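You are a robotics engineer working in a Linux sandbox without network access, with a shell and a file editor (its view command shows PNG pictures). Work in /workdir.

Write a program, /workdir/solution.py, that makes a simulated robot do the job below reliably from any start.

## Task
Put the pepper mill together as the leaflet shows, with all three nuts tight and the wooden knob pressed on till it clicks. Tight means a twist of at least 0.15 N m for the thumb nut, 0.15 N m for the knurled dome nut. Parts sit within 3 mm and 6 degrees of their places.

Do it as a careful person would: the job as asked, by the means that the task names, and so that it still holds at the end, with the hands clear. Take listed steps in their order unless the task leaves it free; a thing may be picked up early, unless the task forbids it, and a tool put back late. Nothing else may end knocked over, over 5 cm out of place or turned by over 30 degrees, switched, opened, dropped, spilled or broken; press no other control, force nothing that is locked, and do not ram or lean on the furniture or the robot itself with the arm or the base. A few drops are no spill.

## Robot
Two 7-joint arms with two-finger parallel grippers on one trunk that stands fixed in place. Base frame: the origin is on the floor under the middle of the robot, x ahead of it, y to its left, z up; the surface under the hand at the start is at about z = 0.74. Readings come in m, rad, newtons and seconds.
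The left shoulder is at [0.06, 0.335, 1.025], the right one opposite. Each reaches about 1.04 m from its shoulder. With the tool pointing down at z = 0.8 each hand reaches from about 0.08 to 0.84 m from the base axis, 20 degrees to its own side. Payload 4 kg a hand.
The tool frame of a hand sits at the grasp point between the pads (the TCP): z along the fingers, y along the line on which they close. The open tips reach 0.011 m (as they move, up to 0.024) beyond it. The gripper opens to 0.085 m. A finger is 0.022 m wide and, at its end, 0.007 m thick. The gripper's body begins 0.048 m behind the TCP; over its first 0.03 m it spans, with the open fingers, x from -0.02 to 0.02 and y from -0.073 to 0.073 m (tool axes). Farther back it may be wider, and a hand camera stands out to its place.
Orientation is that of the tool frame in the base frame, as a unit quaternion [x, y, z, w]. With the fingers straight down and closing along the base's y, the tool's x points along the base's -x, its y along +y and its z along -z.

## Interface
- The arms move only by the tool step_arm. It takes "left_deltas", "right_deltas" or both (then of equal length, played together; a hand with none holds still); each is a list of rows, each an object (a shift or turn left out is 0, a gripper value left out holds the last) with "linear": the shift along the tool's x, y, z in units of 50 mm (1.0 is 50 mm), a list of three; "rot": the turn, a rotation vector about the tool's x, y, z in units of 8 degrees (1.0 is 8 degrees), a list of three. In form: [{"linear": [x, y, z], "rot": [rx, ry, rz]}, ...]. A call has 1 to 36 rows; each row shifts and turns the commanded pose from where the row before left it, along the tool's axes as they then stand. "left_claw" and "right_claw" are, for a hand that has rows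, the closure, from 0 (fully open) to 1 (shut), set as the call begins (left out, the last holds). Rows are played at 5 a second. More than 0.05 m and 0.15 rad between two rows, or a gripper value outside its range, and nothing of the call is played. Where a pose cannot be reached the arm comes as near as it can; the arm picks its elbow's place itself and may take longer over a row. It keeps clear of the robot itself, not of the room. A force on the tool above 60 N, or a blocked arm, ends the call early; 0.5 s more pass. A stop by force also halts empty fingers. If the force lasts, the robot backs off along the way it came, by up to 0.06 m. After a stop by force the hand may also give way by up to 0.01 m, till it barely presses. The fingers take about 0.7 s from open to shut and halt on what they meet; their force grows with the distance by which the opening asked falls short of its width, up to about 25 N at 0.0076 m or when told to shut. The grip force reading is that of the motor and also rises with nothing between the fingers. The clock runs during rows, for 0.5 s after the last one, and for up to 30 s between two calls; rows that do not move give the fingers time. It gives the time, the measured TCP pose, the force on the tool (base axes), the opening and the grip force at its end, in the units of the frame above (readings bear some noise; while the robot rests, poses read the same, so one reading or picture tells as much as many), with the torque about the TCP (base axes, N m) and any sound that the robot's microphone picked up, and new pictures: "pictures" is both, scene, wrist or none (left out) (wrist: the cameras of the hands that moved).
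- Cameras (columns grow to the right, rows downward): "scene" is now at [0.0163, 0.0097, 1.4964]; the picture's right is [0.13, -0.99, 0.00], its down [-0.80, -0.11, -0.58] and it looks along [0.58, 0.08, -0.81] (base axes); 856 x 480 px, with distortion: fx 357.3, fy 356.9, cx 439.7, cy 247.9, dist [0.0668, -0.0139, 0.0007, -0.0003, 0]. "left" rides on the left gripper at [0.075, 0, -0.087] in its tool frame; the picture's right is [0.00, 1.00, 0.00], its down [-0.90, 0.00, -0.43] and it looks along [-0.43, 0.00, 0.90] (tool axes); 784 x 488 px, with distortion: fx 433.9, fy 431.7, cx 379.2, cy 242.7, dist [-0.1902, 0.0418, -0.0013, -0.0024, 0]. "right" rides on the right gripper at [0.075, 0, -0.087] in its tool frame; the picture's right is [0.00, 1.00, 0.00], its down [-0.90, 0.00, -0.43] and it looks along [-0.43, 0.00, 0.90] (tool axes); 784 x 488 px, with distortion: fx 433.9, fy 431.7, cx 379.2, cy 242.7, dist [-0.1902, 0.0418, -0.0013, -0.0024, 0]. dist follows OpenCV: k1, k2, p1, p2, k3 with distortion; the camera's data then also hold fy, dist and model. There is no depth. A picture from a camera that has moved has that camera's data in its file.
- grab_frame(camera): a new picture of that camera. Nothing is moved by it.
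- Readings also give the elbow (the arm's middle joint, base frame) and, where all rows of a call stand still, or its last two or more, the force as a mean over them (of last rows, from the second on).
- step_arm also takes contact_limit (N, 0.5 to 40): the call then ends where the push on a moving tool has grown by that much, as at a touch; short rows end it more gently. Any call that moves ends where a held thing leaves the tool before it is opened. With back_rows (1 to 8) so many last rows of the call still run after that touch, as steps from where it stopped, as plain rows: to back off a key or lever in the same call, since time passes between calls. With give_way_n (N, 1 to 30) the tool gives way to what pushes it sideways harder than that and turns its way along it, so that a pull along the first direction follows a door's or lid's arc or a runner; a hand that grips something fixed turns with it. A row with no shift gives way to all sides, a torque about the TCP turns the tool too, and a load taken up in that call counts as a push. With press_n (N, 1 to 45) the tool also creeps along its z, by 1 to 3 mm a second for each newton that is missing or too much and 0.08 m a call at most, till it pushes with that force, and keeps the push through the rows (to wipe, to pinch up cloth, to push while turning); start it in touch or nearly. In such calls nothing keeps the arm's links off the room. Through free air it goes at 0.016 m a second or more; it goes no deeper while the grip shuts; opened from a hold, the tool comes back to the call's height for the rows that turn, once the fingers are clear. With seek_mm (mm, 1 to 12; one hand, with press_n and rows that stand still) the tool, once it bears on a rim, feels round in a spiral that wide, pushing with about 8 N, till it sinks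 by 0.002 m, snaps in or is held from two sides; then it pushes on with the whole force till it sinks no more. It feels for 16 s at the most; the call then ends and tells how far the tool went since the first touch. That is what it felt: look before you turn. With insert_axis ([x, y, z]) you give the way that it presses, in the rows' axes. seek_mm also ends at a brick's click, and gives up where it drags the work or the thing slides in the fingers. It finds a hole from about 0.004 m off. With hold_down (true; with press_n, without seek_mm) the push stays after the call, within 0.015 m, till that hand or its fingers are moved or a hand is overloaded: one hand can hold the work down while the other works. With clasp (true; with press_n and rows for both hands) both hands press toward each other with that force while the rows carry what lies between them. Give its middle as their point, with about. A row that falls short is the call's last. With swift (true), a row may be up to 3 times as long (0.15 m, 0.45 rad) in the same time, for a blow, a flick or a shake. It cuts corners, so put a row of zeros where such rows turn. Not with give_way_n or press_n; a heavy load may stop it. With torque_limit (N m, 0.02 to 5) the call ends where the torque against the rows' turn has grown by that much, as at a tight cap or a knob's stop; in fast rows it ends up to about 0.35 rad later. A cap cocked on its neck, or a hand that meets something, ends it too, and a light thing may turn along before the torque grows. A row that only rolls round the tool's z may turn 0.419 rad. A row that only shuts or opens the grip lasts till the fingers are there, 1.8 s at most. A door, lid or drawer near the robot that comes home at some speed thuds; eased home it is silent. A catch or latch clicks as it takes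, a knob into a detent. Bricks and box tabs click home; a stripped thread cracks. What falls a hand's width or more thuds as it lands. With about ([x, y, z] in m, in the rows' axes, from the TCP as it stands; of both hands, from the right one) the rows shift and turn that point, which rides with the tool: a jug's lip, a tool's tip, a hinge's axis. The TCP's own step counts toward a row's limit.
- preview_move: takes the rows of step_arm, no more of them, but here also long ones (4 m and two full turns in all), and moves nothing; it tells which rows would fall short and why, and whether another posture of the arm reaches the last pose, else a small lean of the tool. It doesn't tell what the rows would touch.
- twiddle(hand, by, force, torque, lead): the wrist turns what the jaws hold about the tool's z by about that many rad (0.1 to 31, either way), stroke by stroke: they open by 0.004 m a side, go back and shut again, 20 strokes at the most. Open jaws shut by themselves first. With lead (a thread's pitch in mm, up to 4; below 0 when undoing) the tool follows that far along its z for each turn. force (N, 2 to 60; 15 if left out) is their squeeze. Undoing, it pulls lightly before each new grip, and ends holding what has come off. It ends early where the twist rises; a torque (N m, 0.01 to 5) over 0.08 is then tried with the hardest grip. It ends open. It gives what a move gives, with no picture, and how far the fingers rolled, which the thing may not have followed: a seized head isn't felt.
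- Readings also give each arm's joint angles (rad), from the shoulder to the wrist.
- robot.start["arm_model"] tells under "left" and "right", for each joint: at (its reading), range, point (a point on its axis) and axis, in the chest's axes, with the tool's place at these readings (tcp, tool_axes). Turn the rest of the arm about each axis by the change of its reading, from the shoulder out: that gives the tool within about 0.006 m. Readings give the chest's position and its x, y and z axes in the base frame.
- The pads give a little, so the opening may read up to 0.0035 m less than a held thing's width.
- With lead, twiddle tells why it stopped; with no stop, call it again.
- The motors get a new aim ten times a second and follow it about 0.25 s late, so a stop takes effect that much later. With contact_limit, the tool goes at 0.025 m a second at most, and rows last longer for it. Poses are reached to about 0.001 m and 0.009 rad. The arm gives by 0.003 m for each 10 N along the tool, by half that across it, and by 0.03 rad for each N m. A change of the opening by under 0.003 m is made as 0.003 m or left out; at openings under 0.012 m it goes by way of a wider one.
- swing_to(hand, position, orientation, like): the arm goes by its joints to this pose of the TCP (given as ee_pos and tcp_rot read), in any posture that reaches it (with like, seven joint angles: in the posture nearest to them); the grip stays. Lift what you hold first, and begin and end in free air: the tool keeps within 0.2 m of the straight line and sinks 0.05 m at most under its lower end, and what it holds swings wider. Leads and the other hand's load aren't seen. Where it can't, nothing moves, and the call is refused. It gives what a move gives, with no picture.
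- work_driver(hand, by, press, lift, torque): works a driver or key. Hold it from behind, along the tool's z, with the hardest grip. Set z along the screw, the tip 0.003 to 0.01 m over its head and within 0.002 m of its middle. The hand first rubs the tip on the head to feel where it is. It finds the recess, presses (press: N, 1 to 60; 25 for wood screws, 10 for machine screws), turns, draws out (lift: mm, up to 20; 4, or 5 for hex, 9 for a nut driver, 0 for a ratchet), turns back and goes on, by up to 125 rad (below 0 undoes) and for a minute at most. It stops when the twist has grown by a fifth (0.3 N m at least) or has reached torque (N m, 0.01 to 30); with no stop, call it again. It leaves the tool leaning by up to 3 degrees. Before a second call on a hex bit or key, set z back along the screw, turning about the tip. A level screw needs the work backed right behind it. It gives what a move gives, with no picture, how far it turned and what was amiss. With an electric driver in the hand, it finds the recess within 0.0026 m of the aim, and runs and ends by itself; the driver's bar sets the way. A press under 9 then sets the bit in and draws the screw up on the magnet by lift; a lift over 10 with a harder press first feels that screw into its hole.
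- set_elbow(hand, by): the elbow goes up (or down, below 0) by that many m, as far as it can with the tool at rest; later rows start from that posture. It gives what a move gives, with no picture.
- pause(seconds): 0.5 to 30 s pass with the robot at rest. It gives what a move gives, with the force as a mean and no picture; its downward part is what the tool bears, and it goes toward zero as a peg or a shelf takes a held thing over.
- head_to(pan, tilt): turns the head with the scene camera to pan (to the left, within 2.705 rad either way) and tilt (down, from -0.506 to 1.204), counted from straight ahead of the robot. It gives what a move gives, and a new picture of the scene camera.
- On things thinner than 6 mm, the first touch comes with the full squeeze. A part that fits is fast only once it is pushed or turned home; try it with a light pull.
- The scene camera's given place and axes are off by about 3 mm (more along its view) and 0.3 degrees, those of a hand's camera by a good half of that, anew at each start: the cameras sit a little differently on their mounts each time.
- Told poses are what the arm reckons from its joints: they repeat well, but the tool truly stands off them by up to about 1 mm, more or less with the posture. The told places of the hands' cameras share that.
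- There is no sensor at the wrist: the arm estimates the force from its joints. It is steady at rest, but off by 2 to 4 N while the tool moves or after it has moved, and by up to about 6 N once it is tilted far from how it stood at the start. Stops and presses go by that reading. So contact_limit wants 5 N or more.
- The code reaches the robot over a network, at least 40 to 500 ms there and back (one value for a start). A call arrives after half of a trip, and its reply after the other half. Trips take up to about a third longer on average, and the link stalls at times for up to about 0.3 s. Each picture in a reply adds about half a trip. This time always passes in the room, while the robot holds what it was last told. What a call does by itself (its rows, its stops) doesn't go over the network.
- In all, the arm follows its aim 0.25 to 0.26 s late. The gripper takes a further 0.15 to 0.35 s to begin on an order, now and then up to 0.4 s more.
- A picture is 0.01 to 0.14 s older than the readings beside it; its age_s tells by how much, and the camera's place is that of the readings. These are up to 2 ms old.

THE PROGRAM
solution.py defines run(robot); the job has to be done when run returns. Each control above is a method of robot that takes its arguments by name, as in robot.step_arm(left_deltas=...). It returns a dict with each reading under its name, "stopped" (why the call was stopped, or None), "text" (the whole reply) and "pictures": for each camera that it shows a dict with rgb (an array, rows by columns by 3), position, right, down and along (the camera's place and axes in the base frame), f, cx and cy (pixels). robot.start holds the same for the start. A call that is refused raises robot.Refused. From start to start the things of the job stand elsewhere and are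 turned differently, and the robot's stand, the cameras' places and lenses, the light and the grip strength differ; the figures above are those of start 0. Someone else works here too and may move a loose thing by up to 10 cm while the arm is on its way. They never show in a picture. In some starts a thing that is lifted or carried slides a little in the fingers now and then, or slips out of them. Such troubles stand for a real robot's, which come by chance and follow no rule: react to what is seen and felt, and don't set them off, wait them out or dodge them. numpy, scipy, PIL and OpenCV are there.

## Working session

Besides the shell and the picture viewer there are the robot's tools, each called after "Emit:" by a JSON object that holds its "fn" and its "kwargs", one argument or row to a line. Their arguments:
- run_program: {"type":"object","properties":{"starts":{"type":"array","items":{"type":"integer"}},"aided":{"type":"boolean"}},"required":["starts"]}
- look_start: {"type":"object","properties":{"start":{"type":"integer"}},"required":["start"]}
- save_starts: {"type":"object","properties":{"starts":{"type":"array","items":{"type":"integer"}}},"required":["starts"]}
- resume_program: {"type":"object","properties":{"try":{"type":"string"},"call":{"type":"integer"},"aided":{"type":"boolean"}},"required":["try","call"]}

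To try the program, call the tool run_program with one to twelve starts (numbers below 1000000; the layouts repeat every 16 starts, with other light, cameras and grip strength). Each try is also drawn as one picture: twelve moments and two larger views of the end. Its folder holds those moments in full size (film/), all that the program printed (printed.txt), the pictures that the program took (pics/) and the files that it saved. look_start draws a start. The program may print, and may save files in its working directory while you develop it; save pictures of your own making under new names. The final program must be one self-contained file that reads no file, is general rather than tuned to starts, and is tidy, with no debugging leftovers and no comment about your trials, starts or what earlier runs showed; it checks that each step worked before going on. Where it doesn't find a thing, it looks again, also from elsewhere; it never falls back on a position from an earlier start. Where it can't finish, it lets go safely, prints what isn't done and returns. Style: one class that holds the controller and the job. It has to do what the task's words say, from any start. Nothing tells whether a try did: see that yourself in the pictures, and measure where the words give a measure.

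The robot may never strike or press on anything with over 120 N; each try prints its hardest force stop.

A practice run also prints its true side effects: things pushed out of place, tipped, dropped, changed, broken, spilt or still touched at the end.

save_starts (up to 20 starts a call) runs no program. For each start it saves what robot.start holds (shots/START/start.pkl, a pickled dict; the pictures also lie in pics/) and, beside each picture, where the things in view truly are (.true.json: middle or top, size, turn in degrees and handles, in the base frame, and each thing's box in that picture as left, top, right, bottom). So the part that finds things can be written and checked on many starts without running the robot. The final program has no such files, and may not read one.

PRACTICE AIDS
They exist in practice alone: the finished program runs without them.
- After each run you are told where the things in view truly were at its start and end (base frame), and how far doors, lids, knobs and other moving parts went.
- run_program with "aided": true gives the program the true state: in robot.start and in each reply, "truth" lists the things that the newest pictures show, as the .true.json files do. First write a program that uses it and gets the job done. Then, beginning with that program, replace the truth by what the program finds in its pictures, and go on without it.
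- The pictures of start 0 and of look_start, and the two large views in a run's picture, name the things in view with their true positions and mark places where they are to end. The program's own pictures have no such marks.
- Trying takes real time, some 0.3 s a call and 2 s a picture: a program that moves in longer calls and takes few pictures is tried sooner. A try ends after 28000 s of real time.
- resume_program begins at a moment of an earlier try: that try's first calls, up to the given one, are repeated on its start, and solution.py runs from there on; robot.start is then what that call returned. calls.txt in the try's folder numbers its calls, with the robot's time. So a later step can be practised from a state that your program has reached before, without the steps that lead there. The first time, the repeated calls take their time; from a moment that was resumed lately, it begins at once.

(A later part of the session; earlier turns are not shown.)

```bash
cd /workdir && cat src/c_vision.py src/d_search.py
```

```text
# ---------------------------------------------------------------- pictures

def glints(brightness, scale):
    """How strongly a small bright spot stands out near each pixel; scale is in pixels a mm."""
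    sides = [np.round(7 * scale * heading(a)[:2]).astype(int) for a in (0, 45, 90, 135)]
    around = np.max([np.roll(brightness, side, (0, 1)) + np.roll(brightness, -side, (0, 1)) for side in sides], 0)
    return cv2.dilate(brightness - around / 2, cv2.getStructuringElement(cv2.MORPH_ELLIPSE, (int(22 * scale) | 1,) * 2))


def make_view(picture, correction=np.eye(4)):
    """A picture with its camera's pose, its colour gradients and, at half size, its tones and glints."""
    axes = np.stack([picture["right"], picture["down"], picture["along"]], 1)
    told = pose(np.array(picture["position"]) * 1000, Rotation.from_matrix(axes).as_matrix())
    rgb = cv2.GaussianBlur(picture["rgb"].astype(np.float32), (0, 0), 0.9)
    slopes = [cv2.Sobel(rgb, cv2.CV_32F, dx, 1 - dx, scale=1 / 8) for dx in (1, 0)]
    level = cv2.GaussianBlur(rgb.mean(2), (0, 0), 3.0) + 25
    grain = float(np.median(np.linalg.norm(slopes[0][::4, ::4], axis=2)))
    tone = np.log(rgb[::2, ::2] + 6) @ np.float32([[1, 0, 0], [-1, 1, 1], [0, -1, 0]])
    tone = np.dstack([tone, glints(tone[..., 2], picture["f"] / max(150, told[2, 3] - TABLE) / 2)])
    return SimpleNamespace(T=told @ correction, told=told, tone=tone, slopes=slopes, screens=[], responses={},
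                           faint=np.maximum(0.035 * level, 2.2 * grain), size=np.array(rgb.shape[1::-1]),
                           focal=np.array([picture["f"], picture["fy"]]), dist=np.array(picture["dist"]),
                           centre=np.array([picture["cx"], picture["cy"]]))


def project(view, points, camera=None):
    T = view.T if camera is None else camera
    q = (points - T[:3, 3]) @ T[:3, :3]
    depth = np.maximum(q[..., 2], 1e-3)
    x, y = np.clip(q[..., 0] / depth, -2, 2), np.clip(q[..., 1] / depth, -2, 2)
    k1, k2, p1, p2, k3 = view.dist
    rr = x * x + y * y
    gain = 1 + rr * (k1 + rr * (k2 + rr * k3))
    return np.stack([x * gain + 2 * p1 * x * y + p2 * (rr + 2 * x * x),
                     y * gain + 2 * p2 * x * y + p1 * (rr + 2 * y * y)], -1) * view.focal + view.centre


def on_level(view, pixels, z):
    """Where the rays through these pixels meet the height z."""
    flat = (np.reshape(pixels, (-1, 1, 2)) - view.centre) / view.focal
    flat = cv2.undistortPointsIter(flat, np.eye(3), view.dist, None, None, (3, 30, 1e-7))[:, 0]
    rays = np.c_[flat, np.ones(len(flat))] @ view.T[:3, :3].T
    return view.T[:3, 3] + rays * ((z - view.T[2, 3]) / np.minimum(rays[:, 2], -0.05))[:, None]


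def sample(image, pixels):
    pixels = pixels.astype(np.float32)
    return cv2.remap(image, pixels[..., 0], pixels[..., 1], cv2.INTER_LINEAR, borderMode=cv2.BORDER_REPLICATE)


def in_sight(view, points, screens=()):
    """Which points lie in the picture with none of the (shape, pose) screens before them."""
    pixels = project(view, points)
    seen = ((pixels > 3) & (pixels < view.size - 4)).all(1) & ((points - view.T[:3, 3]) @ view.T[:3, 2] > 20)
    for s, T in [*view.screens, *screens]:
        back = inverse(T)
        if seen.any():
            seen[seen] = ~blocked(s, carry(back, points[seen]), carry(back, view.T[:3, 3]))
    return seen


def outline(view, s, T, screens=(), most=400):
    """The shape's edge samples that show in the view: their indices and weights."""
    eye = carry(inverse(T), view.T[:3, 3])
    sight = unit(eye - s.edges[:, 0])
    first, second = (sight * s.edges[:, 2]).sum(1), (sight * s.edges[:, 3]).sum(1)
    rim = first * second < 0
    crease = (first > 0) & (second > 0) & ((s.edges[:, 2] * s.edges[:, 3]).sum(1) < 0.7)
    length = np.linalg.norm(np.cross(sight, s.edges[:, 1]), axis=1)
    index = np.flatnonzero((rim | crease) & (length > 0.25))
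    index = index[np.linspace(0, len(index) - 1, min(len(index), 2 * most)).astype(int)]
    lifted = s.edges[index, 0] + 0.3 * unit(s.edges[index, 2] + s.edges[index, 3]) + 0.5 * sight[index]
    index = index[in_sight(view, carry(T, lifted), [(s, T), *screens])]
    index = index[np.linspace(0, len(index) - 1, min(len(index), most)).astype(int)]
    return index, np.where(rim[index], 1.0, 0.5) * length[index]


def in_picture(view, T, edges):
    """Pixels and normals of edge samples."""
    pixels = project(view, carry(T, edges[:, 0]))
    along = unit(project(view, carry(T, edges[:, 0] + 0.1 * edges[:, 1])) - pixels)
    return pixels, along[:, ::-1] * [1, -1]


def nearest_edges(view, pixels, normals, reach):
    """Along each normal: how far off the likeliest edge lies, and how clear it is (0 to 1)."""
    offsets = np.arange(-np.ceil(reach) - 1, np.ceil(reach) + 1.1, 0.5)
    track = pixels[:, None] + offsets[:, None] * normals[:, None]
    gx, gy = (sample(g, track) for g in view.slopes)
    nx, ny = normals[:, :1, None], normals[:, 1:, None]
    across, askew = np.linalg.norm(gx * nx + gy * ny, axis=2), np.linalg.norm(gy * nx - gx * ny, axis=2)
    ratio = np.maximum(across - askew, 0) / sample(view.faint, track)
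    clarity = (ratio ** 2 / (1 + ratio ** 2))[:, 2:-2]
    before, here, after = across[:, :-4], across[:, 2:-2], across[:, 4:]
    clarity *= (here >= across[:, 1:-3]) & (here > across[:, 3:-1])
    rows = np.arange(len(pixels))
    best = (clarity * np.exp(-(offsets[2:-2] / reach) ** 2)).argmax(1)
    a, b, c = before[rows, best], here[rows, best], after[rows, best]
    return offsets[2 + best] + np.clip(0.5 * (c - a) / np.maximum(2 * b - a - c, 1e-6), -0.5, 0.5), clarity[rows, best]


def support(views, s, T, screens=(), slack=1.2):
    """The share of the shape's edges that the views bear out."""
    found = total = 0.0
    for view in views:
        index, weights = outline(view, s, T, screens)
        if len(index):
            offsets, clarity = nearest_edges(view, *in_picture(view, T, s.edges[index]), 2.0)
            found += (weights * clarity * np.exp(-0.5 * (offsets / slack) ** 2)).sum()
            total += weights.sum()
    return found / max(total, 12.0)


def nudge(F, x):
    """The motion that turns about the frame F by x[3:6] and shifts along it by x[:3]."""
    return about(F, pose(x[:3]) @ turn(x[3:6]))


def adjust(views, layout, spread, reaches, screens=()):
    """Finds the parameters x for which the shapes' edges best meet those in the views.

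    layout(x) gives the (shape, pose) pairs and each view's camera pose; x is expected
    within spread of zero.
    """
    spread = np.asarray(spread, float)
    x = np.zeros(len(spread))
    for reach in reaches:
        things, cameras = layout(x)
        matches = []
        for v, view in enumerate(views):
            view = SimpleNamespace(**{**vars(view), "T": cameras[v]})
            for k, (s, T) in enumerate(things):
                index, weights = outline(view, s, T, [*screens, *things[:k], *things[k + 1:]])
                if len(index):
                    pixels, normals = in_picture(view, T, s.edges[index])
                    offsets, clarity = nearest_edges(view, pixels, normals, reach)
                    matches.append((v, k, index, normals, (pixels * normals).sum(1) + offsets, weights * clarity))
        if not matches:
            break

        def misses(values):
            now, lenses = layout(values)
            return np.concatenate([
                (project(views[v], carry(now[k][1], now[k][0].edges[index, 0]), lenses[v]) * normals).sum(1) - aims
                for v, k, index, normals, aims, _ in matches])

        trust = np.concatenate([m[-1] for m in matches])
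        start = misses(x)
        slopes = np.stack([(misses(x + 0.01 * e) - start) * 100 for e in np.eye(len(x))], 1) * spread
        step = np.zeros(len(x))
        for _ in range(4):
            weights = trust / (1 + ((start + slopes @ step) / (0.4 * reach)) ** 2) ** 2 / max(1.0, reach / 2) ** 2
            information = slopes.T @ (slopes * weights[:, None]) + np.eye(len(x))
            step = -np.linalg.solve(information, slopes.T @ (weights * start) + x / spread)
        x = x + step * spread
    return x


def refine(views, s, T, spread, reaches, screens=(), F=None):
    """The pose near T that fits the views; the spread is in the frame F, else about the shape's middle."""
    cameras, F = [view.T for view in views], T @ pose(s.middle) if F is None else F
    return nudge(F, adjust(views, lambda x: ([(s, nudge(F, x) @ T)], cameras), spread, reaches, screens)) @ T


def edge_maps(view, slack):
    """For each of eight directions, how clear an edge lies within slack pixels."""
    if slack not in view.responses:
        gx, gy = view.slopes
        xx, xy, yy = (np.einsum("ijk,ijk->ij", a, b) for a, b in ((gx, gx), (gx, gy), (gy, gy)))
        maps = []
        for a in np.arange(8) * np.pi / 8:
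            c, s = np.float32(np.cos(a)), np.float32(np.sin(a))
            power = np.maximum(c * c * xx + 2 * c * s * xy + s * s * yy, 0)
            across, askew = np.sqrt(power), np.sqrt(np.maximum(xx + yy - power, 0))
            ratio = np.maximum(across - 1.5 * askew, 0) / view.faint
            crest = across / (cv2.dilate(across, np.ones((3, 3))) + 1e-3)
            clarity = (ratio ** 2 / (1 + ratio ** 2) * crest ** 2).astype(np.float32)
            if slack > 1:
                clarity = cv2.dilate(clarity, cv2.getStructuringElement(cv2.MORPH_ELLIPSE, (2 * slack - 1,) * 2))
            maps.append((255 * cv2.GaussianBlur(clarity, (0, 0), 0.7 * slack)).astype(np.uint8))
        view.responses[slack] = np.pad(np.stack(maps), ((0, 0), (1, 1), (1, 1)))
    return view.responses[slack]


def grid(spans, pitch):
    axes = [np.arange(-int(span / pitch), int(span / pitch) + 1) * pitch for span in spans]
    return np.stack(np.meshgrid(*axes), -1).reshape(-1, len(spans))


def sweep(views, s, T, offsets, slack=2, screens=(), most=90):
    """How well the shape's edges meet those in the views when it is moved by each of the offsets."""
    found, total = np.zeros(len(offsets)), 0.0
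    middle = carry(T, s.middle)
    for view in views:
        index, weights = outline(view, s, T, screens, most)
        if len(index) < 6:
            continue
        maps = edge_maps(view, slack)
        pixels, normals = in_picture(view, T, s.edges[index])
        ways = np.round(np.arctan2(normals[:, 1], normals[:, 0]) * 8 / np.pi).astype(int) % 8
        slides = np.round(project(view, middle + offsets) - project(view, middle)).astype(int)
        _, first, where = np.unique(slides @ [1, 100000], return_index=True, return_inverse=True)
        u, v = (np.clip(np.round(pixels[:, k]).astype(int) + slides[first, k:k + 1] + 1, 0, view.size[k] + 1)
                for k in (0, 1))
        found += (maps[ways, v, u] @ weights)[where] / 255
        total += weights.sum()
    return found / max(total, 12.0)


# ---------------------------------------------------------------- finding things

CELL, STOREY = 2.5, 4.0
WIDE = (8, 6, 4, 2.5, 1.5, 1.5)
FROM_ABOVE = SimpleNamespace(T=shift(z=3000) @ turn(X * 180), focal=np.ones(2), centre=np.full(2, 10.0),
                             size=np.full(2, 21), dist=np.zeros(5), screens=[])


def table_tones(view):
    """The colours of the picture where it shows the height of the table top, sorted from grey to yellow."""
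    points = np.c_[grid((350, 600), 12) + (600, 50), np.full(59 * 101, TABLE)]
    points = points[in_sight(view, points)]
    if len(points) < 20:
        return view.tone[::8, ::8].reshape(-1, 4)
    tones = sample(view.tone, project(view, points)[None] / 2)[0]
    return tones[tones[:, 1].argsort()]


def balance(view, tint):
    """Makes the view's colours relative to the table top, whose hue in this camera is the tint."""
    tones = table_tones(view)
    whiteness = np.clip((tint[1] - tones[:, 1]) / 0.25, 0, 1)
    view.tone = view.tone - np.float32([*tint, np.percentile(tones[:, 2] - 0.32 * whiteness, 60), 0])


def likeness(tones, kind):
    mean, spread = np.float32(PAINTS[PAINT_OF[kind]])
    colour = np.exp(-0.5 * (((tones[..., :3] - mean) / spread) ** 2).sum(-1))
    if kind == "dome":
        return colour * np.clip(tones[..., 3] / 0.4, 0.3, 1) ** 2
    return 0.3 + 0.7 * colour if kind == "drawer" else colour


def facing(view, s, T, screens=(), most=120):
    """Points of the shape's skin that face the camera and show in the view."""
    eye = carry(inverse(T), view.T[:3, 3])
    skin = s.skin[(unit(eye - s.skin[:, 0]) * s.skin[:, 1]).sum(1) > 0.45]
    skin = skin[np.linspace(0, len(skin) - 1, min(len(skin), most)).astype(int)]
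    points = carry(T, skin[:, 0] + 0.4 * skin[:, 1])
    return points[in_sight(view, points, [(s, T), *screens])]


def paint(views, kind, s, T, screens=()):
    """How well the colours where the shape would show agree with those of a kind."""
    matches = []
    for view in views:
        points = facing(view, s, T, screens)
        if len(points):
            matches.append(likeness(sample(view.tone, project(view, points)[None] / 2)[0], kind))
    return float(np.concatenate(matches).mean()) if matches else 0.0


def merit(views, kind, T, screens=()):
    """How sure it is that a thing of this kind lies at T."""
    s = SHAPES[kind]
    score = support(views, s, T, screens) * min(1.0, 1.5 * paint(views, kind, s, T, screens)) ** 0.7
    if kind == "drawer":
        score *= 0.6 + 0.4 * min(1.0, 2.5 * paint(views, "nut", block(-4, 4, -18.2, -12, 13, 23.2), T, [(s, T)]))
    return score


@lru_cache(maxsize=None)
def stances(kind):
    """The ways a thing may rest on level ground: its pose, and its outline and skin as seen from above.

    The outline is given in cells, heights and directions, the skin in cells and heights.
    """
    s, found = SHAPES[kind], []
    for tilt in TILTS.get(kind, ANY_TILT):
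        T = turn(Y * tilt) @ pose(-s.middle)
        points = carry(T, s.skin[:, 0])
        T = moved(T, -Z * points[:, 2].min())
        index, weights = outline(FROM_ABOVE, s, T)
        weights *= carry(T, s.edges[index, 0])[:, 2] < 140
        even = (np.arange(48) + 0.5) / 48
        edges = s.edges[index[np.searchsorted(np.cumsum(weights), even * weights.sum())]]
        skin = facing(FROM_ABOVE, s, T, most=400)
        skin = skin[skin[:, 2] < 140]
        skin = skin[(even[1::3] * len(skin)).astype(int)]
        first, span = YAWS.get(kind, (0, 360 if tilt % 180 else PERIOD.get(kind, 0)))
        count = max(1, round(np.radians(span) * np.hypot(*points.T[:2]).max() / (2 * CELL)))
        for yaw in first + np.arange(count) * span / count:
            R = turn(Z * yaw)
            runs = edges[:, 1] @ (R @ T)[:3, :3].T
            ways = np.round(np.arctan2(runs[:, 1], runs[:, 0]) * 8 / np.pi) % 8
            scale = (CELL, CELL, STOREY)
            found.append(SimpleNamespace(
                T=R @ T, group=(tilt, yaw // 90 if kind in PERIOD else 0), skin=np.round(carry(R, skin) / scale).astype(int),
                edges=np.round(np.c_[carry(R @ T, edges[:, 0]) / scale, ways]).astype(int)))
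    return found


def level_edges(view, distance):
    """For each pixel: how clear a level edge of each bearing shows, and how much the pixel counts."""
    maps = edge_maps(view, int(np.clip(round(2.0 * view.focal[0] / distance), 2, 5)))[:, 1:-1, 1:-1]
    columns, rows = view.size // 8
    pixels = np.stack(np.meshgrid(np.arange(columns), np.arange(rows)), -1).reshape(-1, 2) * 8.0 + 3.5
    points = on_level(view, pixels, TABLE + 10)
    here, size = project(view, points), tuple(view.size)
    turned = []
    for a in np.arange(8) * 22.5:
        run = project(view, points + heading(a)) - here
        ways = np.round(np.arctan2(run[:, 1], run[:, 0]) * 8 / np.pi + 4).astype(int) % 8
        ways = cv2.resize(ways.astype(np.uint8).reshape(rows, columns), size, interpolation=cv2.INTER_NEAREST)
        turned.append(np.take_along_axis(maps, ways[None], 0)[0])
    rays = view.T[:3, 3] - points
    worth = in_sight(view, points) * unit(rays)[:, 2] ** 2 * view.focal[0] / np.linalg.norm(rays, axis=1)
    worth = cv2.erode(np.float32(worth).reshape(rows, columns), np.ones((3, 3)))
    return np.stack(turned[:4], -1), np.stack(turned[4:], -1), cv2.resize(worth, size)


def evidence(views, centre, spans):
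    """A grid of cells round the centre, and a function that tells for one storey above the table
    what the views agree on there: edges of each bearing, and the colour."""
    xs, ys = (c + np.arange(-round(span / CELL), round(span / CELL) + 1) * CELL for c, span in zip(centre, spans))
    sources = [(view, *level_edges(view, view.T[2, 3] - TABLE)) for view in views]

    @lru_cache(maxsize=None)
    def storey(k):
        points = np.stack(np.broadcast_arrays(xs[:, None], ys, TABLE + STOREY * k), -1).astype(np.float32)
        edges, tones = (np.zeros((len(xs), len(ys), depth), np.float32) for depth in (8, 4))
        total = np.full((len(xs), len(ys), 1), 1e-3, np.float32)
        for view, first, second, worth in sources:
            pixels = project(view, points)
            inside = ((pixels > 0) & (pixels < view.size - 1)).all(-1)
            weight = (sample(worth, pixels) * inside)[..., None]
            edges += weight * np.concatenate([sample(first, pixels), sample(second, pixels)], -1)
            tones += weight * sample(view.tone, pixels / 2)
            total += weight
        return np.moveaxis(edges / (total + 0.15), -1, 0).astype(np.uint8, order="C"), tones / total

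    return SimpleNamespace(xs=xs, ys=ys, storey=storey, views=views)


def added(layers, shifts):
    """The sum of maps, each read at an offset in cells."""
    total = np.zeros(layers[0].shape, np.uint16)
    rows, columns = total.shape
    for layer, (i, j) in zip(layers, shifts):
        if abs(i) < rows and abs(j) < columns:
            total[max(0, -i):rows - max(0, i), max(0, -j):columns - max(0, j)] += \
                layer[max(0, i):rows + min(0, i), max(0, j):columns + min(0, j)]
    return total


def proposals(field, kind, floors, places, keep):
    """Likely poses of a thing in the field: the best few stances at each of the best places."""
    colour = lru_cache(maxsize=None)(lambda k: (255 * likeness(field.storey(k)[1], kind)).astype(np.uint8))
    best = {}
    for floor in floors:
        base = round((floor - TABLE) / STOREY)
        for stance in stances(kind):
            edges = added([field.storey(base + k)[0][way] for _, _, k, way in stance.edges], stance.edges[:, :2])
            skin = added([colour(base + k) for k in stance.skin[:, 2]], stance.skin[:, :2])
            score = edges * np.sqrt(skin, dtype=np.float32)
            top, which, poses = best.setdefault(stance.group, (0 * score, np.zeros(score.shape, np.int16), []))
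            which[score > top] = len(poses)
            np.maximum(top, score, out=top)
            poses.append(moved(stance.T, Z * floor))
    overall = np.max([top for top, _, _ in best.values()], 0)
    apart = max(6, int(np.ptp(SHAPES[kind].skin[:, 0, :2], axis=0).min() * 0.6 / CELL))
    for _ in range(places):
        i, j = np.unravel_index(overall.argmax(), overall.shape)
        overall[max(0, i - apart):i + apart + 1, max(0, j - apart):j + apart + 1] = 0
        near, choices = (slice(max(0, i - 4), i + 5), slice(max(0, j - 4), j + 5)), []
        for (tilt, _), (top, which, poses) in best.items():
            a, b = np.unravel_index(top[near].argmax(), top[near].shape)
            spot = (field.xs[near[0]][a], field.ys[near[1]][b], 0)
            choices.append((top[near][a, b] * (1.15 if tilt == 0 else 1), moved(poses[which[near][a, b]], spot)))
        yield [T for _, T in sorted(choices, key=lambda choice: -choice[0])[:keep]]


def settled(views, kind, T, screens=()):
    """The pose near T that fits the views best, and its merit."""
    s = SHAPES[kind]
    sharpness = [len(facing(view, s, T, screens, 30)) * view.focal[0] / norm(view.T[:3, 3] - T[:3, 3])
                 for view in views]
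    views = [views[k] for k in np.argsort(sharpness)[::-1][:4] if sharpness[k] > 0.2 * max(sharpness)]
    spin = 8 if kind in PERIOD or kind == "dome" else 0.01
    trials = []
    for start in [T, T @ turn(Z * 22.5)] if kind == "dome" else [T]:
        if abs(T[2, 2]) > 0.999:
            P = refine(views, s, start, (5, 5, 2, 0.05, 0.05, spin), WIDE, screens)
            trials.append((merit(views, kind, P, screens), P))
        if kind not in YAWS and kind != "board":
            P = refine(views, s, start, (5, 5, 4, 12, 12, spin), WIDE, screens)
            trials.append((0.9 * merit(views, kind, P, screens), P))
    return max(trials, key=lambda trial: trial[0])


def search(field, kind, places, keep):
    """Where a thing of this kind may lie: (merit, pose) pairs, the best first."""
    found = [max((settled(field.views, kind, T) for T in poses), key=lambda entry: entry[0])
             for poses in proposals(field, kind, FLOORS.get(kind, (TABLE, BOARD)), places, keep)]
    return sorted(found, key=lambda entry: -entry[0])


def upright_shaft(views, T):
    """The shaft where it stands in its holder near T: its merit and pose."""
    s, offsets = SHAPES["shaft"], grid((16, 16, 0), 1.0)
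    T = moved(T, offsets[sweep(views, joined(s, SHAPES["holder"]), T, offsets, 2).argmax()])
    screens = [(SHAPES["holder"], T)]
    T = refine(views, s, T, (2, 2, 1, 1.5, 1.5, 0.01), (3, 2, 1.5), screens)
    return merit(views, "shaft", T, screens), T


def overlap(first, A, second, B):
    """Whether a good part of either thing lies within the other's bounds."""
    if {first, second} in ({"rib", "bridge"}, {"rib", "crank"}, {"holder", "shaft"}):
        return False
    for s, t, T in ((SHAPES[first], SHAPES[second], inverse(B) @ A), (SHAPES[second], SHAPES[first], inverse(A) @ B)):
        inside = abs(carry(T, s.skin[::7, 0]) - t.middle) < np.ptp(t.skin[:, 0], axis=0) / 2 + 1
        if inside.all(1).mean() > 0.12:
            return True
    return False


def clutter(field, known):
    """Points over the large coloured things in the field that are none of the known ones."""
    strange = np.uint8(abs(field.storey(6)[1][..., 0]) > 0.25)
    count, labels = cv2.connectedComponents(cv2.morphologyEx(strange, cv2.MORPH_OPEN, np.ones((15, 15))))
    found = [np.zeros((0, 3))]
    for label in range(1, count):
        i, j = np.nonzero(labels == label)
        points = np.c_[field.xs[i], field.ys[j], np.full(len(i), TABLE + 50)]
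        if all(norm(points.mean(0)[:2] - carry(T, SHAPES[kind].middle)[:2]) > 60 for kind, T in known):
            found.append(points)
    return np.concatenate(found)


# ---------------------------------------------------------------- gauging the mill

# How things may have moved: the likely spread of their shift and turn, and the widest shifts and turns to try.
FREEDOMS = {
    "case": ((3, 3, 1, 0.2, 0.2, 2), (15, 15, 0), [Z * a for a in range(-9, 10, 3)]),
    "held": ((2, 0.7, 2, 1.5, 4, 1.5), (12, 0, 12), [Y * a for a in range(-16, 17, 8)]),
    "resting": ((2, 2, 2, 2, 2, 2), (6, 6, 9), [0 * Z]),
    "shaft": ((0.5, 0.5, 0.7, 1.5, 1.5, 0.05), (0, 0, 0), list(grid((5, 5, 0), 1.6))),
    "crank": ((0.8, 0.8, 0.8, 1.5, 3, 3), (0, 0, 0), list(grid((0, 9, 21), 3))),
}


def regained(views, s, T, F, freedom, screens):
    """The best fit near T, unless one farther off is clearly better."""
    spread, spans, turns = FREEDOMS[freedom]
    offsets, trials = grid(spans, 1.5) @ F[:3, :3].T, []
    for vector in turns:
        P = about(F, turn(vector)) @ T
        scores = sweep(views, s, P, offsets, 3, screens, 150)
        trials.append((scores.max(), moved(P, offsets[scores.argmax()])))
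    far = max(trials, key=lambda trial: trial[0])[1]
    near, far = (refine(views, s, P, spread, (4, 2.5, 1.5), screens, F) for P in (T, far))
    return far if support(views, s, far, screens) > 1.15 * support(views, s, near, screens) + 0.02 else near


def gauged(views, things):
    """Fits the mill and the parts on and over it to two views; returns their poses and supports.

    Each thing is a shape, its pose, a frame relative to that pose, and its freedom in that frame.
    The mill comes first, and all but what is held ride on it. The second camera may be a little off.
    """
    shapes, poses, frames, freedoms = map(list, zip(*things))
    rides = [k > 0 and freedom != "held" for k, freedom in enumerate(freedoms)]

    def others(k):
        return [(s, T) for j, (s, T) in enumerate(zip(shapes, poses)) if j != k]

    def regain(k):
        T = regained(views, shapes[k], poses[k], poses[k] @ frames[k], freedoms[k], others(k))
        change = T @ inverse(poses[k])
        poses[:] = [change @ P if j == k or k == 0 and rides[j] else P for j, P in enumerate(poses)]

    def moved_by(x):
        moves = [nudge(T @ F, x[6 + 6 * k:]) if len(x) > 6 + 6 * k else np.eye(4)
                 for k, (T, F) in enumerate(zip(poses, frames))]
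        now = [(moves[0] @ move if riding else move) @ T for move, riding, T in zip(moves, rides, poses)]
        return now, [views[0].T, nudge(poses[0] @ shift(z=110), x) @ views[1].T]

    def fit_together(count, camera_spread):
        def layout(x):
            now, cameras = moved_by(x)
            return list(zip(shapes, now))[:count], cameras
        spread = np.concatenate([camera_spread, *(FREEDOMS[freedom][0] for freedom in freedoms[:count])])
        x = adjust(views, layout, spread, (5, 3, 2, 1.5), list(zip(shapes, poses))[count:])
        poses[:], (_, views[1].T) = moved_by(x)

    regain(0)
    fit_together(1, (1.5, 1.5, 1.5, 0.3, 0.3, 0.3))
    for k in range(1, len(things)):
        regain(k)
    fit_together(len(things), (1, 1, 1, 0.2, 0.2, 0.2))
    return poses, [support(views, s, T, others(k)) for k, (s, T) in enumerate(zip(shapes, poses))]
```

```bash
cd /workdir && cat src/e_plan.py src/k_control.py
```

```text
# ---------------------------------------------------------------- room to move

CORNER, TILE = np.array([100.0, -750.0]), 2.0
MARGINS, MARGIN_COSTS = (1, 2, 4, 7, 12), (50.0, 2.5, 0.8, 0.3, 0.1)


def tiles(points):
    index = np.round((points[..., :2] - CORNER) / TILE).astype(int)
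    return np.clip(index[..., 0], 0, 559), np.clip(index[..., 1], 0, 799)


def terrain(points):
    """Height maps of the table with these points on it, grown sideways by each of the margins (in tiles)."""
    heights = np.full((560, 800), TABLE, np.float32)
    np.maximum.at(heights, tiles(points), points[:, 2])
    maps = []
    for ring in range(1, MARGINS[-1] + 1):
        heights = cv2.dilate(heights, cv2.getStructuringElement(cv2.MORPH_RECT if ring % 3 == 1 else cv2.MORPH_CROSS,
                                                                (3, 3)))
        if ring in MARGINS:
            maps.append(heights)
    return np.stack(maps, -1)


def intrusion(ground, body, poses):
    """For each pose and margin, how far the body's points lack their headroom."""
    poses = np.asarray(poses)
    points = body[:, :3] @ poses[:, :3, :3].transpose(0, 2, 1) + poses[:, None, :3, 3]
    return (ground[tiles(points)] - (points[..., 2] - body[:, 3])[..., None]).max(1)


def crowding(ground, body, poses):
    """A cost for each pose: small where the body comes near things, and large where it would touch them."""
    return np.clip(intrusion(ground, body, poses) / (0.5, 3, 3, 3, 3), 0, 1) @ MARGIN_COSTS


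def hidden(screens, points, eye):
    """The share of the points that the (shape, pose) screens hide from the eye."""
    return np.any([blocked(s, carry(inverse(T), points), carry(inverse(T), eye)) for s, T in screens], 0).mean()


# ---------------------------------------------------------------- grips

# For each kind: its width between the pads; frames whose y is the way the fingers close
# and whose z is the line of touch; the ends of that line; and the greatest pitch of the tool.
GRIPS = {
    "drawer": (6.8, [shift(-24, 3.2), shift(24, 3.2)], 19, 34, 15),
    "burr": (39.8, [shift()], 17, 30, 150),
    "shaft": (9.9, [shift()], 64, 86, 150),
    "cone": (17.6, [shift()], 27, 42, 150),
    "hopper": (4.6, [shift(0, -34.6, 23) @ turn(X * 20.5)], 2, 18, 30),
    "bridge": (23.9, [shift()], 0, 7.8, 45),
    "nut": (24.2, [shift()], 4, 13.7, 150),
    "bush": (22.8, [shift()], 8.2, 16.6, 150),
    "collar": (33.8, [shift()], 0, 7.6, 60),
    "crank": (22.0, [shift(4)], 0, 7.8, 45),
    "dome": (24.6, [shift()], 1, 12, 150),
    "knob": (30.0, [shift()], 20, 30, 150),
}
SPARE = 14.0
REVERSIBLE = ("burr", "bridge", "collar")
LYING = {"nut": 90, "bush": 90, "dome": 90, "knob": 77, "cone": 96, "shaft": 90}


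@lru_cache(maxsize=None)
def grips(kind):
    """Each grip's cost, and the tool's pose in the part's frame before and after the pads square it."""
    width, frames, low, high, limit = GRIPS[kind]
    touch = np.outer(np.linspace(low, high, 20), Z)
    yaws = (0, 180) if kind in ("drawer", "crank", "hopper") else (0,)
    rolls = (0, -5, 5, -10, 10) if kind in ("drawer", "crank", "bridge") else (0,)
    found = []
    for pitch in range(-limit, limit + 1, 15):
        R, choices = pointing_down(0, pitch), []
        for across, height in product((0, -5, 5, -9, 9) if pitch else (0,), np.arange(low - 4, high + 4.1, 1.5)):
            tips = placed(R, height * Z + across * R[:3, 0])
            x, _, z = carry(inverse(tips), touch).T
            covered = ((abs(x) < 9) & (z < -1.5) & (z > -34)).mean()
            if covered * (high - low) > 3.5 and abs(across) <= abs(pitch) / 3 and z.min() > -30:
                cost = 1.6 * (1 - covered) + abs(pitch) / 60 + abs(across) / 30 + abs(z.max() + 3) / 30
                choices.append((cost, tips))
        for (cost, tips), F, yaw, roll in product(choices, frames, yaws, rolls):
            G, back = F @ turn(Z * yaw) @ tips, shift(z=-tip_reach(width))
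            found.append((cost + abs(roll) / 8, G @ turn(X * roll) @ back, G @ back))
    return sorted(found, key=lambda entry: entry[0])


def fingers(kind):
    """The gripper's points as it stands open round a part, its tips as far out as when shut on it."""
    width = GRIPS[kind][0]
    return gripper_points(width + SPARE) + (0, 0, tip_reach(width) - tip_reach(width + SPARE), 0)


def squeezed(kind, T):
    """A part's pose in the tool's frame once the pads have centred and squared it."""
    width, frames = GRIPS[kind][:2]
    F = T @ frames[0]
    touch = carry(F, carry(inverse(F), Z * (tip_reach(width) - 6)) * (1, 0, 1))
    return pose(touch * (1, 0, 1)) @ swing(F[:3, 1], Y * np.sign(F[1, 1])) @ pose(-touch) @ T


def spun(kind, T):
    """The poses that differ from T by a turn that leaves the part as it is."""
    return np.array([T @ turn(Z * a) for a in range(0, 360, {**PERIOD, "shaft": 90, "dome": 45}.get(kind, 15))])


def flipped(kind, T):
    return T @ about(pose(SHAPES[kind].middle), turn(X * 180))


def resting(kind, T, floor):
    """T, raised or lowered until the part touches the floor."""
    return moved(T, Z * (floor - carry(T, SHAPES[kind].skin[:, 0])[:, 2].min()))


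def way_out(T):
    """The steepest direction in which the fingers slide off what lies between them."""
    return unit(Z - T[2, 1] * T[:3, 1])


# ---------------------------------------------------------------- the leaflet's steps

def stage(kind, seat, *ledges, deep=None):
    """A part's seat in the case's frame, the heights at which it may catch on its way down,
    and the height that it has to get below before it is let go."""
    return SimpleNamespace(kind=kind, seat=seat, ledges=ledges, deep=deep or seat[2, 3] + 3.0)


SHAFT_TIP, SQUARE_TOP, SQUARE_FOOT, PIN_TOP = 158.7, 147.3, 139.4, 165.6
BURR_TOP, BEARING_TOP, BRIDGE_TOP = 88.0, 64.0, 122.8
ON_SHAFT = (SHAFT_TIP, SQUARE_TOP, SQUARE_FOOT)
STEPS = {
    "drawer": stage("drawer", shift(0, -56.5, 8)),
    "outer burr": stage("burr", shift(z=58), DECK),
    "shaft": stage("shaft", shift(z=50), BEARING_TOP),
    "cone burr": stage("cone", shift(z=BEARING_TOP), *ON_SHAFT, BURR_TOP),
    "hopper": stage("hopper", shift(z=DECK), BURR_TOP),
    "bridge": stage("bridge", shift(z=SHOULDER), SHAFT_TIP, POST_TOP),
    "left thumb nut": stage("nut", shift(-POST_X, 0, BRIDGE_TOP), POST_TOP, deep=POST_TOP - 2.3),
    "right thumb nut": stage("nut", shift(POST_X, 0, BRIDGE_TOP), POST_TOP, deep=POST_TOP - 2.3),
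    "bush": stage("bush", shift(z=SHOULDER), *ON_SHAFT, BRIDGE_TOP),
    "collar": stage("collar", shift(z=131.6), *ON_SHAFT),
    "crank": stage("crank", shift(z=139.6), SHAFT_TIP, SQUARE_TOP),
    "dome nut": stage("dome", shift(z=147.6), SHAFT_TIP, deep=SHAFT_TIP - 2.3),
    "knob": stage("knob", shift(CRANK_ARM, 0, 147.6), PIN_TOP, deep=PIN_TOP - 5),
}
DRAWER_OUT, DRAWER_HALF_IN = shift(0, -176, 10), shift(0, -108, 10)
MOVING = ("shaft", "crank", "knob")

# Where to try again, as x, y and yaw, when a part catches on a ledge.
PROBES = [(0, 0, 0)] * 2 + [(*radius * heading(a)[:2], 0) for radius, first in ((0.9, 0), (1.8, 30))
                            for a in first + np.array([0, 180, 60, 240, 120, 300])]
TWISTS = [(0, 0, side * a) for a in range(4, 46, 4) for side in (1, -1)]


@lru_cache(maxsize=None)
def mill_shape(names):
    """The case with these parts at their seats; those that sit loosely only hide things."""
    pieces = [SHAPES["case"]]
    for name in names:
        s = posed(SHAPES[STEPS[name].kind], STEPS[name].seat)
        firm = STEPS[name].kind in ("burr", "bridge", "nut")
        pieces.append(s if firm else shape(skin=[s.skin], bands=[s.bands], hulls=[s.hulls]))
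    return joined(*pieces)


def in_lane(case, points, margin):
    """Which points lie in the drawer's way into the case."""
    x, y, _ = carry(inverse(case), points).T
    return (abs(x) < 51 + margin) & (y < 0) & (y > DRAWER_OUT[1, 3] - 20 - margin)


# ---------------------------------------------------------------- the controller and the job

OPEN = 85.0
PARKED = {hand: placed(pointing_down(-70 * SIDE[hand]), (350, 500 * SIDE[hand], 1040)) for hand in HANDS}
FIELD = (620, 50), (360, 580)
RIVALS = {"nut": "bush", "bush": "nut"}
ATTEMPTS = 6


def best(entries):
    """Of (merit, ...) tuples, the one with the highest merit."""
    return max(entries, key=lambda entry: entry[0])


class MillBuilder:
    """Drives both arms and puts the pepper mill together. A step that fails raises RuntimeError."""

    def __init__(self, robot):
        self.robot = robot
        self.state = dict(robot.start)
        self.aim = {hand: self.tool(hand) for hand in HANDS}
        chest = np.array(robot.start["chest position"]) * 1000
        self.shoulder = {hand: chest + np.array(robot.start["arm_model"][hand]["point"][1]) * 1000 for hand in HANDS}
        self.mount = {hand: np.eye(4) for hand in HANDS}  # how each camera truly sits
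        self.tint = {}  # the table's hue in each camera
        self.surveys = 0
        self.case = None
        self.fixtures = []  # (kind, pose) of what stays on the table
        self.clutter = np.zeros((0, 3))
        self.loose = []  # the parts that lie about, each with its kind and pose
        self.refuted = []  # sightings that a close look did not bear out
        self.held = None
        self.fitted = {}  # for each step's part, its pose in the case's frame
        self.clicked = False

    # ------------------------------------------------------------ readings

    def note(self, reply):
        self.state.update(reply)
        return reply

    def tool(self, hand):
        return pose(np.array(self.state[hand + "_ee_pos"]) * 1000,
                    Rotation.from_quat(self.state[hand + "_tcp_rot"]).as_matrix())

    def gap(self, hand):
        return self.state[hand + "_finger_gap"] * 1000

    def holds(self, hand, width):
        return max(1.2, width - 4.5) < self.gap(hand) < width + 3.5

    def free_hands(self):
        return [hand for hand in HANDS if not self.held or self.held.hand != hand]

    def look(self, hand, screens=()):
        """A new view from the hand's camera, in which the grippers and the screens hide things."""
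        view = make_view(self.note(self.robot.grab_frame(camera=hand))["pictures"][hand], self.mount[hand])
        view.screens = [*((gripper(self.gap(each)), self.tool(each)) for each in HANDS), *screens]
        view.tool = self.tool(hand)
        view.n = self.robot.n  #D
        if hand in self.tint:
            balance(view, self.tint[hand])
        return view

    def calibrate(self, hand, views):
        """Finds how the hand's camera truly sits, from the finger pads in its pictures, and its tint."""
        pads, told = pad_edges(self.gap(hand)), inverse(views[0].tool) @ views[0].told
        own = [SimpleNamespace(**{**vars(view), "T": told, "screens": []}) for view in views]
        sideways = grid((5, 5, 0), 0.2) @ told[:3, :3].T
        trials = [(sweep(own, pads, pose(depth * told[:3, 2]), sideways, 1, most=200), depth)
                  for depth in np.arange(-4, 4.1, 0.8)]
        _, scores, depth = best((scores.max(), scores, depth) for scores, depth in trials)
        tool = refine(own, pads, pose(depth * told[:3, 2] + sideways[scores.argmax()]),
                      (2, 2, 2, 0.15, 0.15, 0.15), (2, 1.5, 1.5))
        self.mount[hand] = inverse(told) @ inverse(tool) @ told
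        tones = np.concatenate([table_tones(view) for view in views])
        self.tint[hand] = np.median(tones[tones[:, 1] > np.percentile(tones[:, 1], 45)], 0)[:2]
        self.say("calibrate", hand, support(own, pads, tool), self.mount[hand][:3, 3], self.tint[hand])  #D
        for view in views:
            view.T = view.told @ self.mount[hand]
            balance(view, self.tint[hand])

    # ------------------------------------------------------------ what stands where

    def mill(self):
        """The case and what is fitted to it, as (kind, pose) pairs."""
        if self.case is None:
            return []
        return [("case", self.case), *((STEPS[name].kind, self.case @ T) for name, T in self.fitted.items())]

    def screens(self, mill=True):
        """The tall things, as (shape, pose) pairs."""
        tall = [(kind, T) for kind, T in self.fixtures if kind in ("leaflet", "holder")]
        return [(SHAPES[kind], T) for kind, T in tall + (self.mill() if mill else [])]

    def ground(self, without=None, extra=()):
        """The terrain of all known things but one, and of the extra sets of points."""
        things = [*self.fixtures, *self.mill(), *((part.kind, part.T) for part in self.loose if part is not without)]
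        return terrain(np.concatenate([self.clutter, *extra, *(carry(T, SHAPES[kind].skin[:, 0]) for kind, T in things)]))

    def vacant(self, kind, T, parts):
        """Whether a thing of this kind can lie at T, given the parts that are known."""
        taken = [(other, P) for other, P in self.fixtures if other not in ("leaflet", "board")]
        taken += [("case", self.case), *((part.kind, part.T) for part in parts)]
        return not any(overlap(kind, T, *other) for other in taken)

    # ------------------------------------------------------------ moving

    def effort(self, hand, poses):
        """A cost for each pose: nothing where it is easy for the arm, and large where it is out of reach."""
        stretch, bend, roll = posture(hand, self.shoulder[hand], poses)
        strain = np.max([0 * bend, (stretch - 670) / 52, (330 - stretch) / 60, (bend - 100) / 13, (35 - bend) / 20,
                         (abs(roll - 180) - 135) / 29], 0)
        return 2 * strain ** 2 + 100 * (strain > 0.92)

    def path(self, hand, goals, pace=46.0, turn_pace=8.0):
        """Poses a row apart through the goals; the hand rolls the way its wrist allows."""
        T, poses = self.aim[hand], []
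        roll = 180 - np.degrees(self.state[hand + "_joint angles"][6])
        for goal in goals:
            (lean0, yaw0), (lean1, yaw1) = lean_and_yaw(T), lean_and_yaw(goal)
            short, ways = wrapped(yaw1 - yaw0), []
            far = abs(short) > 12 or norm(goal[:2, 3] - T[:2, 3]) > 100 or norm(lean1 - lean0) > 20
            for spin in (short, short - np.copysign(360, short))[:1 + far]:
                count = max(1, int(np.ceil(max(norm(goal[:3, 3] - T[:3, 3]) / pace,
                                               np.hypot(spin, norm(lean1 - lean0)) / turn_pace))))
                way = [placed(turn(lean0 + t * (lean1 - lean0)) @ pointing_down(yaw0 + t * spin),
                              T[:3, 3] + t * (goal[:3, 3] - T[:3, 3])) for t in np.arange(1, count + 1) / count]
                end = np.unwrap([roll, *posture(hand, self.shoulder[hand], way)[2]], period=360)[-1]
                ways.append((-abs(end - 180), end, way))
            _, roll, way = best(ways)
            poses += way
            T = goal
        return poses

    def play(self, paths, openings=None, **options):
        """Runs the hands along their paths; returns the last reply."""
        length = max(map(len, paths.values()))
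        for first in range(0, length, 36):
            orders, aims = {}, dict(self.aim)
            for hand, poses in paths.items():
                rows = orders[hand + "_deltas"] = []
                for i in range(first, min(length, first + 36)):
                    goal = poses[i] if i < len(poses) else aims[hand]
                    delta, aims[hand] = inverse(aims[hand]) @ goal, goal
                    rows.append({"linear": (delta[:3, 3] / 50).tolist(), "rot": (turn_vector(delta) / 8).tolist()})
                if openings and hand in openings:
                    orders[hand + "_claw"] = float(np.clip(1 - openings[hand] / OPEN, 0, 1))
            reply = self.note(self.robot.step_arm(**orders, **options))
            for hand in paths:
                self.aim[hand] = aims[hand] if not reply["stopped"] and self.is_at(hand, aims[hand]) else self.tool(hand)
            if reply["stopped"]:
                break
        return reply

    def is_at(self, hand, T, slack=1.0):
        miss = inverse(T) @ self.tool(hand)
        return norm(miss[:3, 3]) < 5 * slack and norm(turn_vector(miss)) < 2.5 * slack

    def go(self, hand, *goals, pace=15.0, **options):
        return self.play({hand: self.path(hand, goals, pace)}, **options)

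    def set_fingers(self, hand, opening):
        self.play({hand: [self.aim[hand]]}, {hand: opening})

    def steer(self, hand, goal, pace=5.0, limit=6.0):
        """Feels its way to the goal, aiming off by what the arm now misses its aim by."""
        aim, tool = self.aim[hand], self.tool(hand)
        goal = placed(aim @ inverse(tool) @ goal, goal[:3, 3] + np.clip(aim[:3, 3] - tool[:3, 3], -2, 2))
        return self.play({hand: self.path(hand, [goal], pace, 2.0)}, contact_limit=limit)

    def route(self, hand, goal, opening, ground):
        """A path that rises, crosses over all things at the least height, and comes down on the goal."""
        start, body = self.aim[hand], gripper_points(round(opening))
        if hand not in self.free_hands():
            load = carry(self.held.T, SHAPES[self.held.part.kind].skin[::9, 0])
            body = np.r_[body, np.c_[load, np.full(len(load), 4.0)]]
        for level in goal[2, 3] + np.arange(0, 241, 20):
            up, over = (placed(T, (*T[:2, 3], max(T[2, 3], level))) for T in (start, goal))
            across = self.path(hand, [up, over])[len(self.path(hand, [up])) - 1:]
            if intrusion(ground, body, across)[:, -1].max() < -16:
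                break
        return self.path(hand, [up, up, over, over, goal])

    def travel(self, goals, openings=None, exact=True):
        """Takes the hands through free air to their goals."""
        ground = self.ground()
        widths = {hand: self.gap(hand) for hand in HANDS} | (openings or {})
        for _ in range(2):
            goals = {hand: goal for hand, goal in goals.items()
                     if not self.is_at(hand, goal) or abs(widths[hand] - self.gap(hand)) > 4}
            if not goals:
                return
            reply = self.play({hand: self.route(hand, goal, widths[hand], ground) for hand, goal in goals.items()},
                              openings)
            if reply["stopped"]:
                raise RuntimeError(reply["stopped"])
            if not exact:
                return
        if not all(self.is_at(hand, goal, 2.0) for hand, goal in goals.items()):
            raise RuntimeError("an arm fell short of its goal")

    def park(self, *hands):
        self.travel({hand: PARKED[hand] for hand in hands}, exact=False)

    def bring(self, hand, goal, opening=None):
        """Takes one hand to its goal, with the other out of its way."""
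        self.park(OTHER[hand])
        self.travel({hand: goal}, None if opening is None else {hand: opening})

    def let_go(self, hand, width, distance=40):
        """Opens the fingers round what they hold and draws them off it."""
        self.set_fingers(hand, width + SPARE)
        self.go(hand, moved(self.aim[hand], distance * way_out(self.aim[hand])), pace=10)
```

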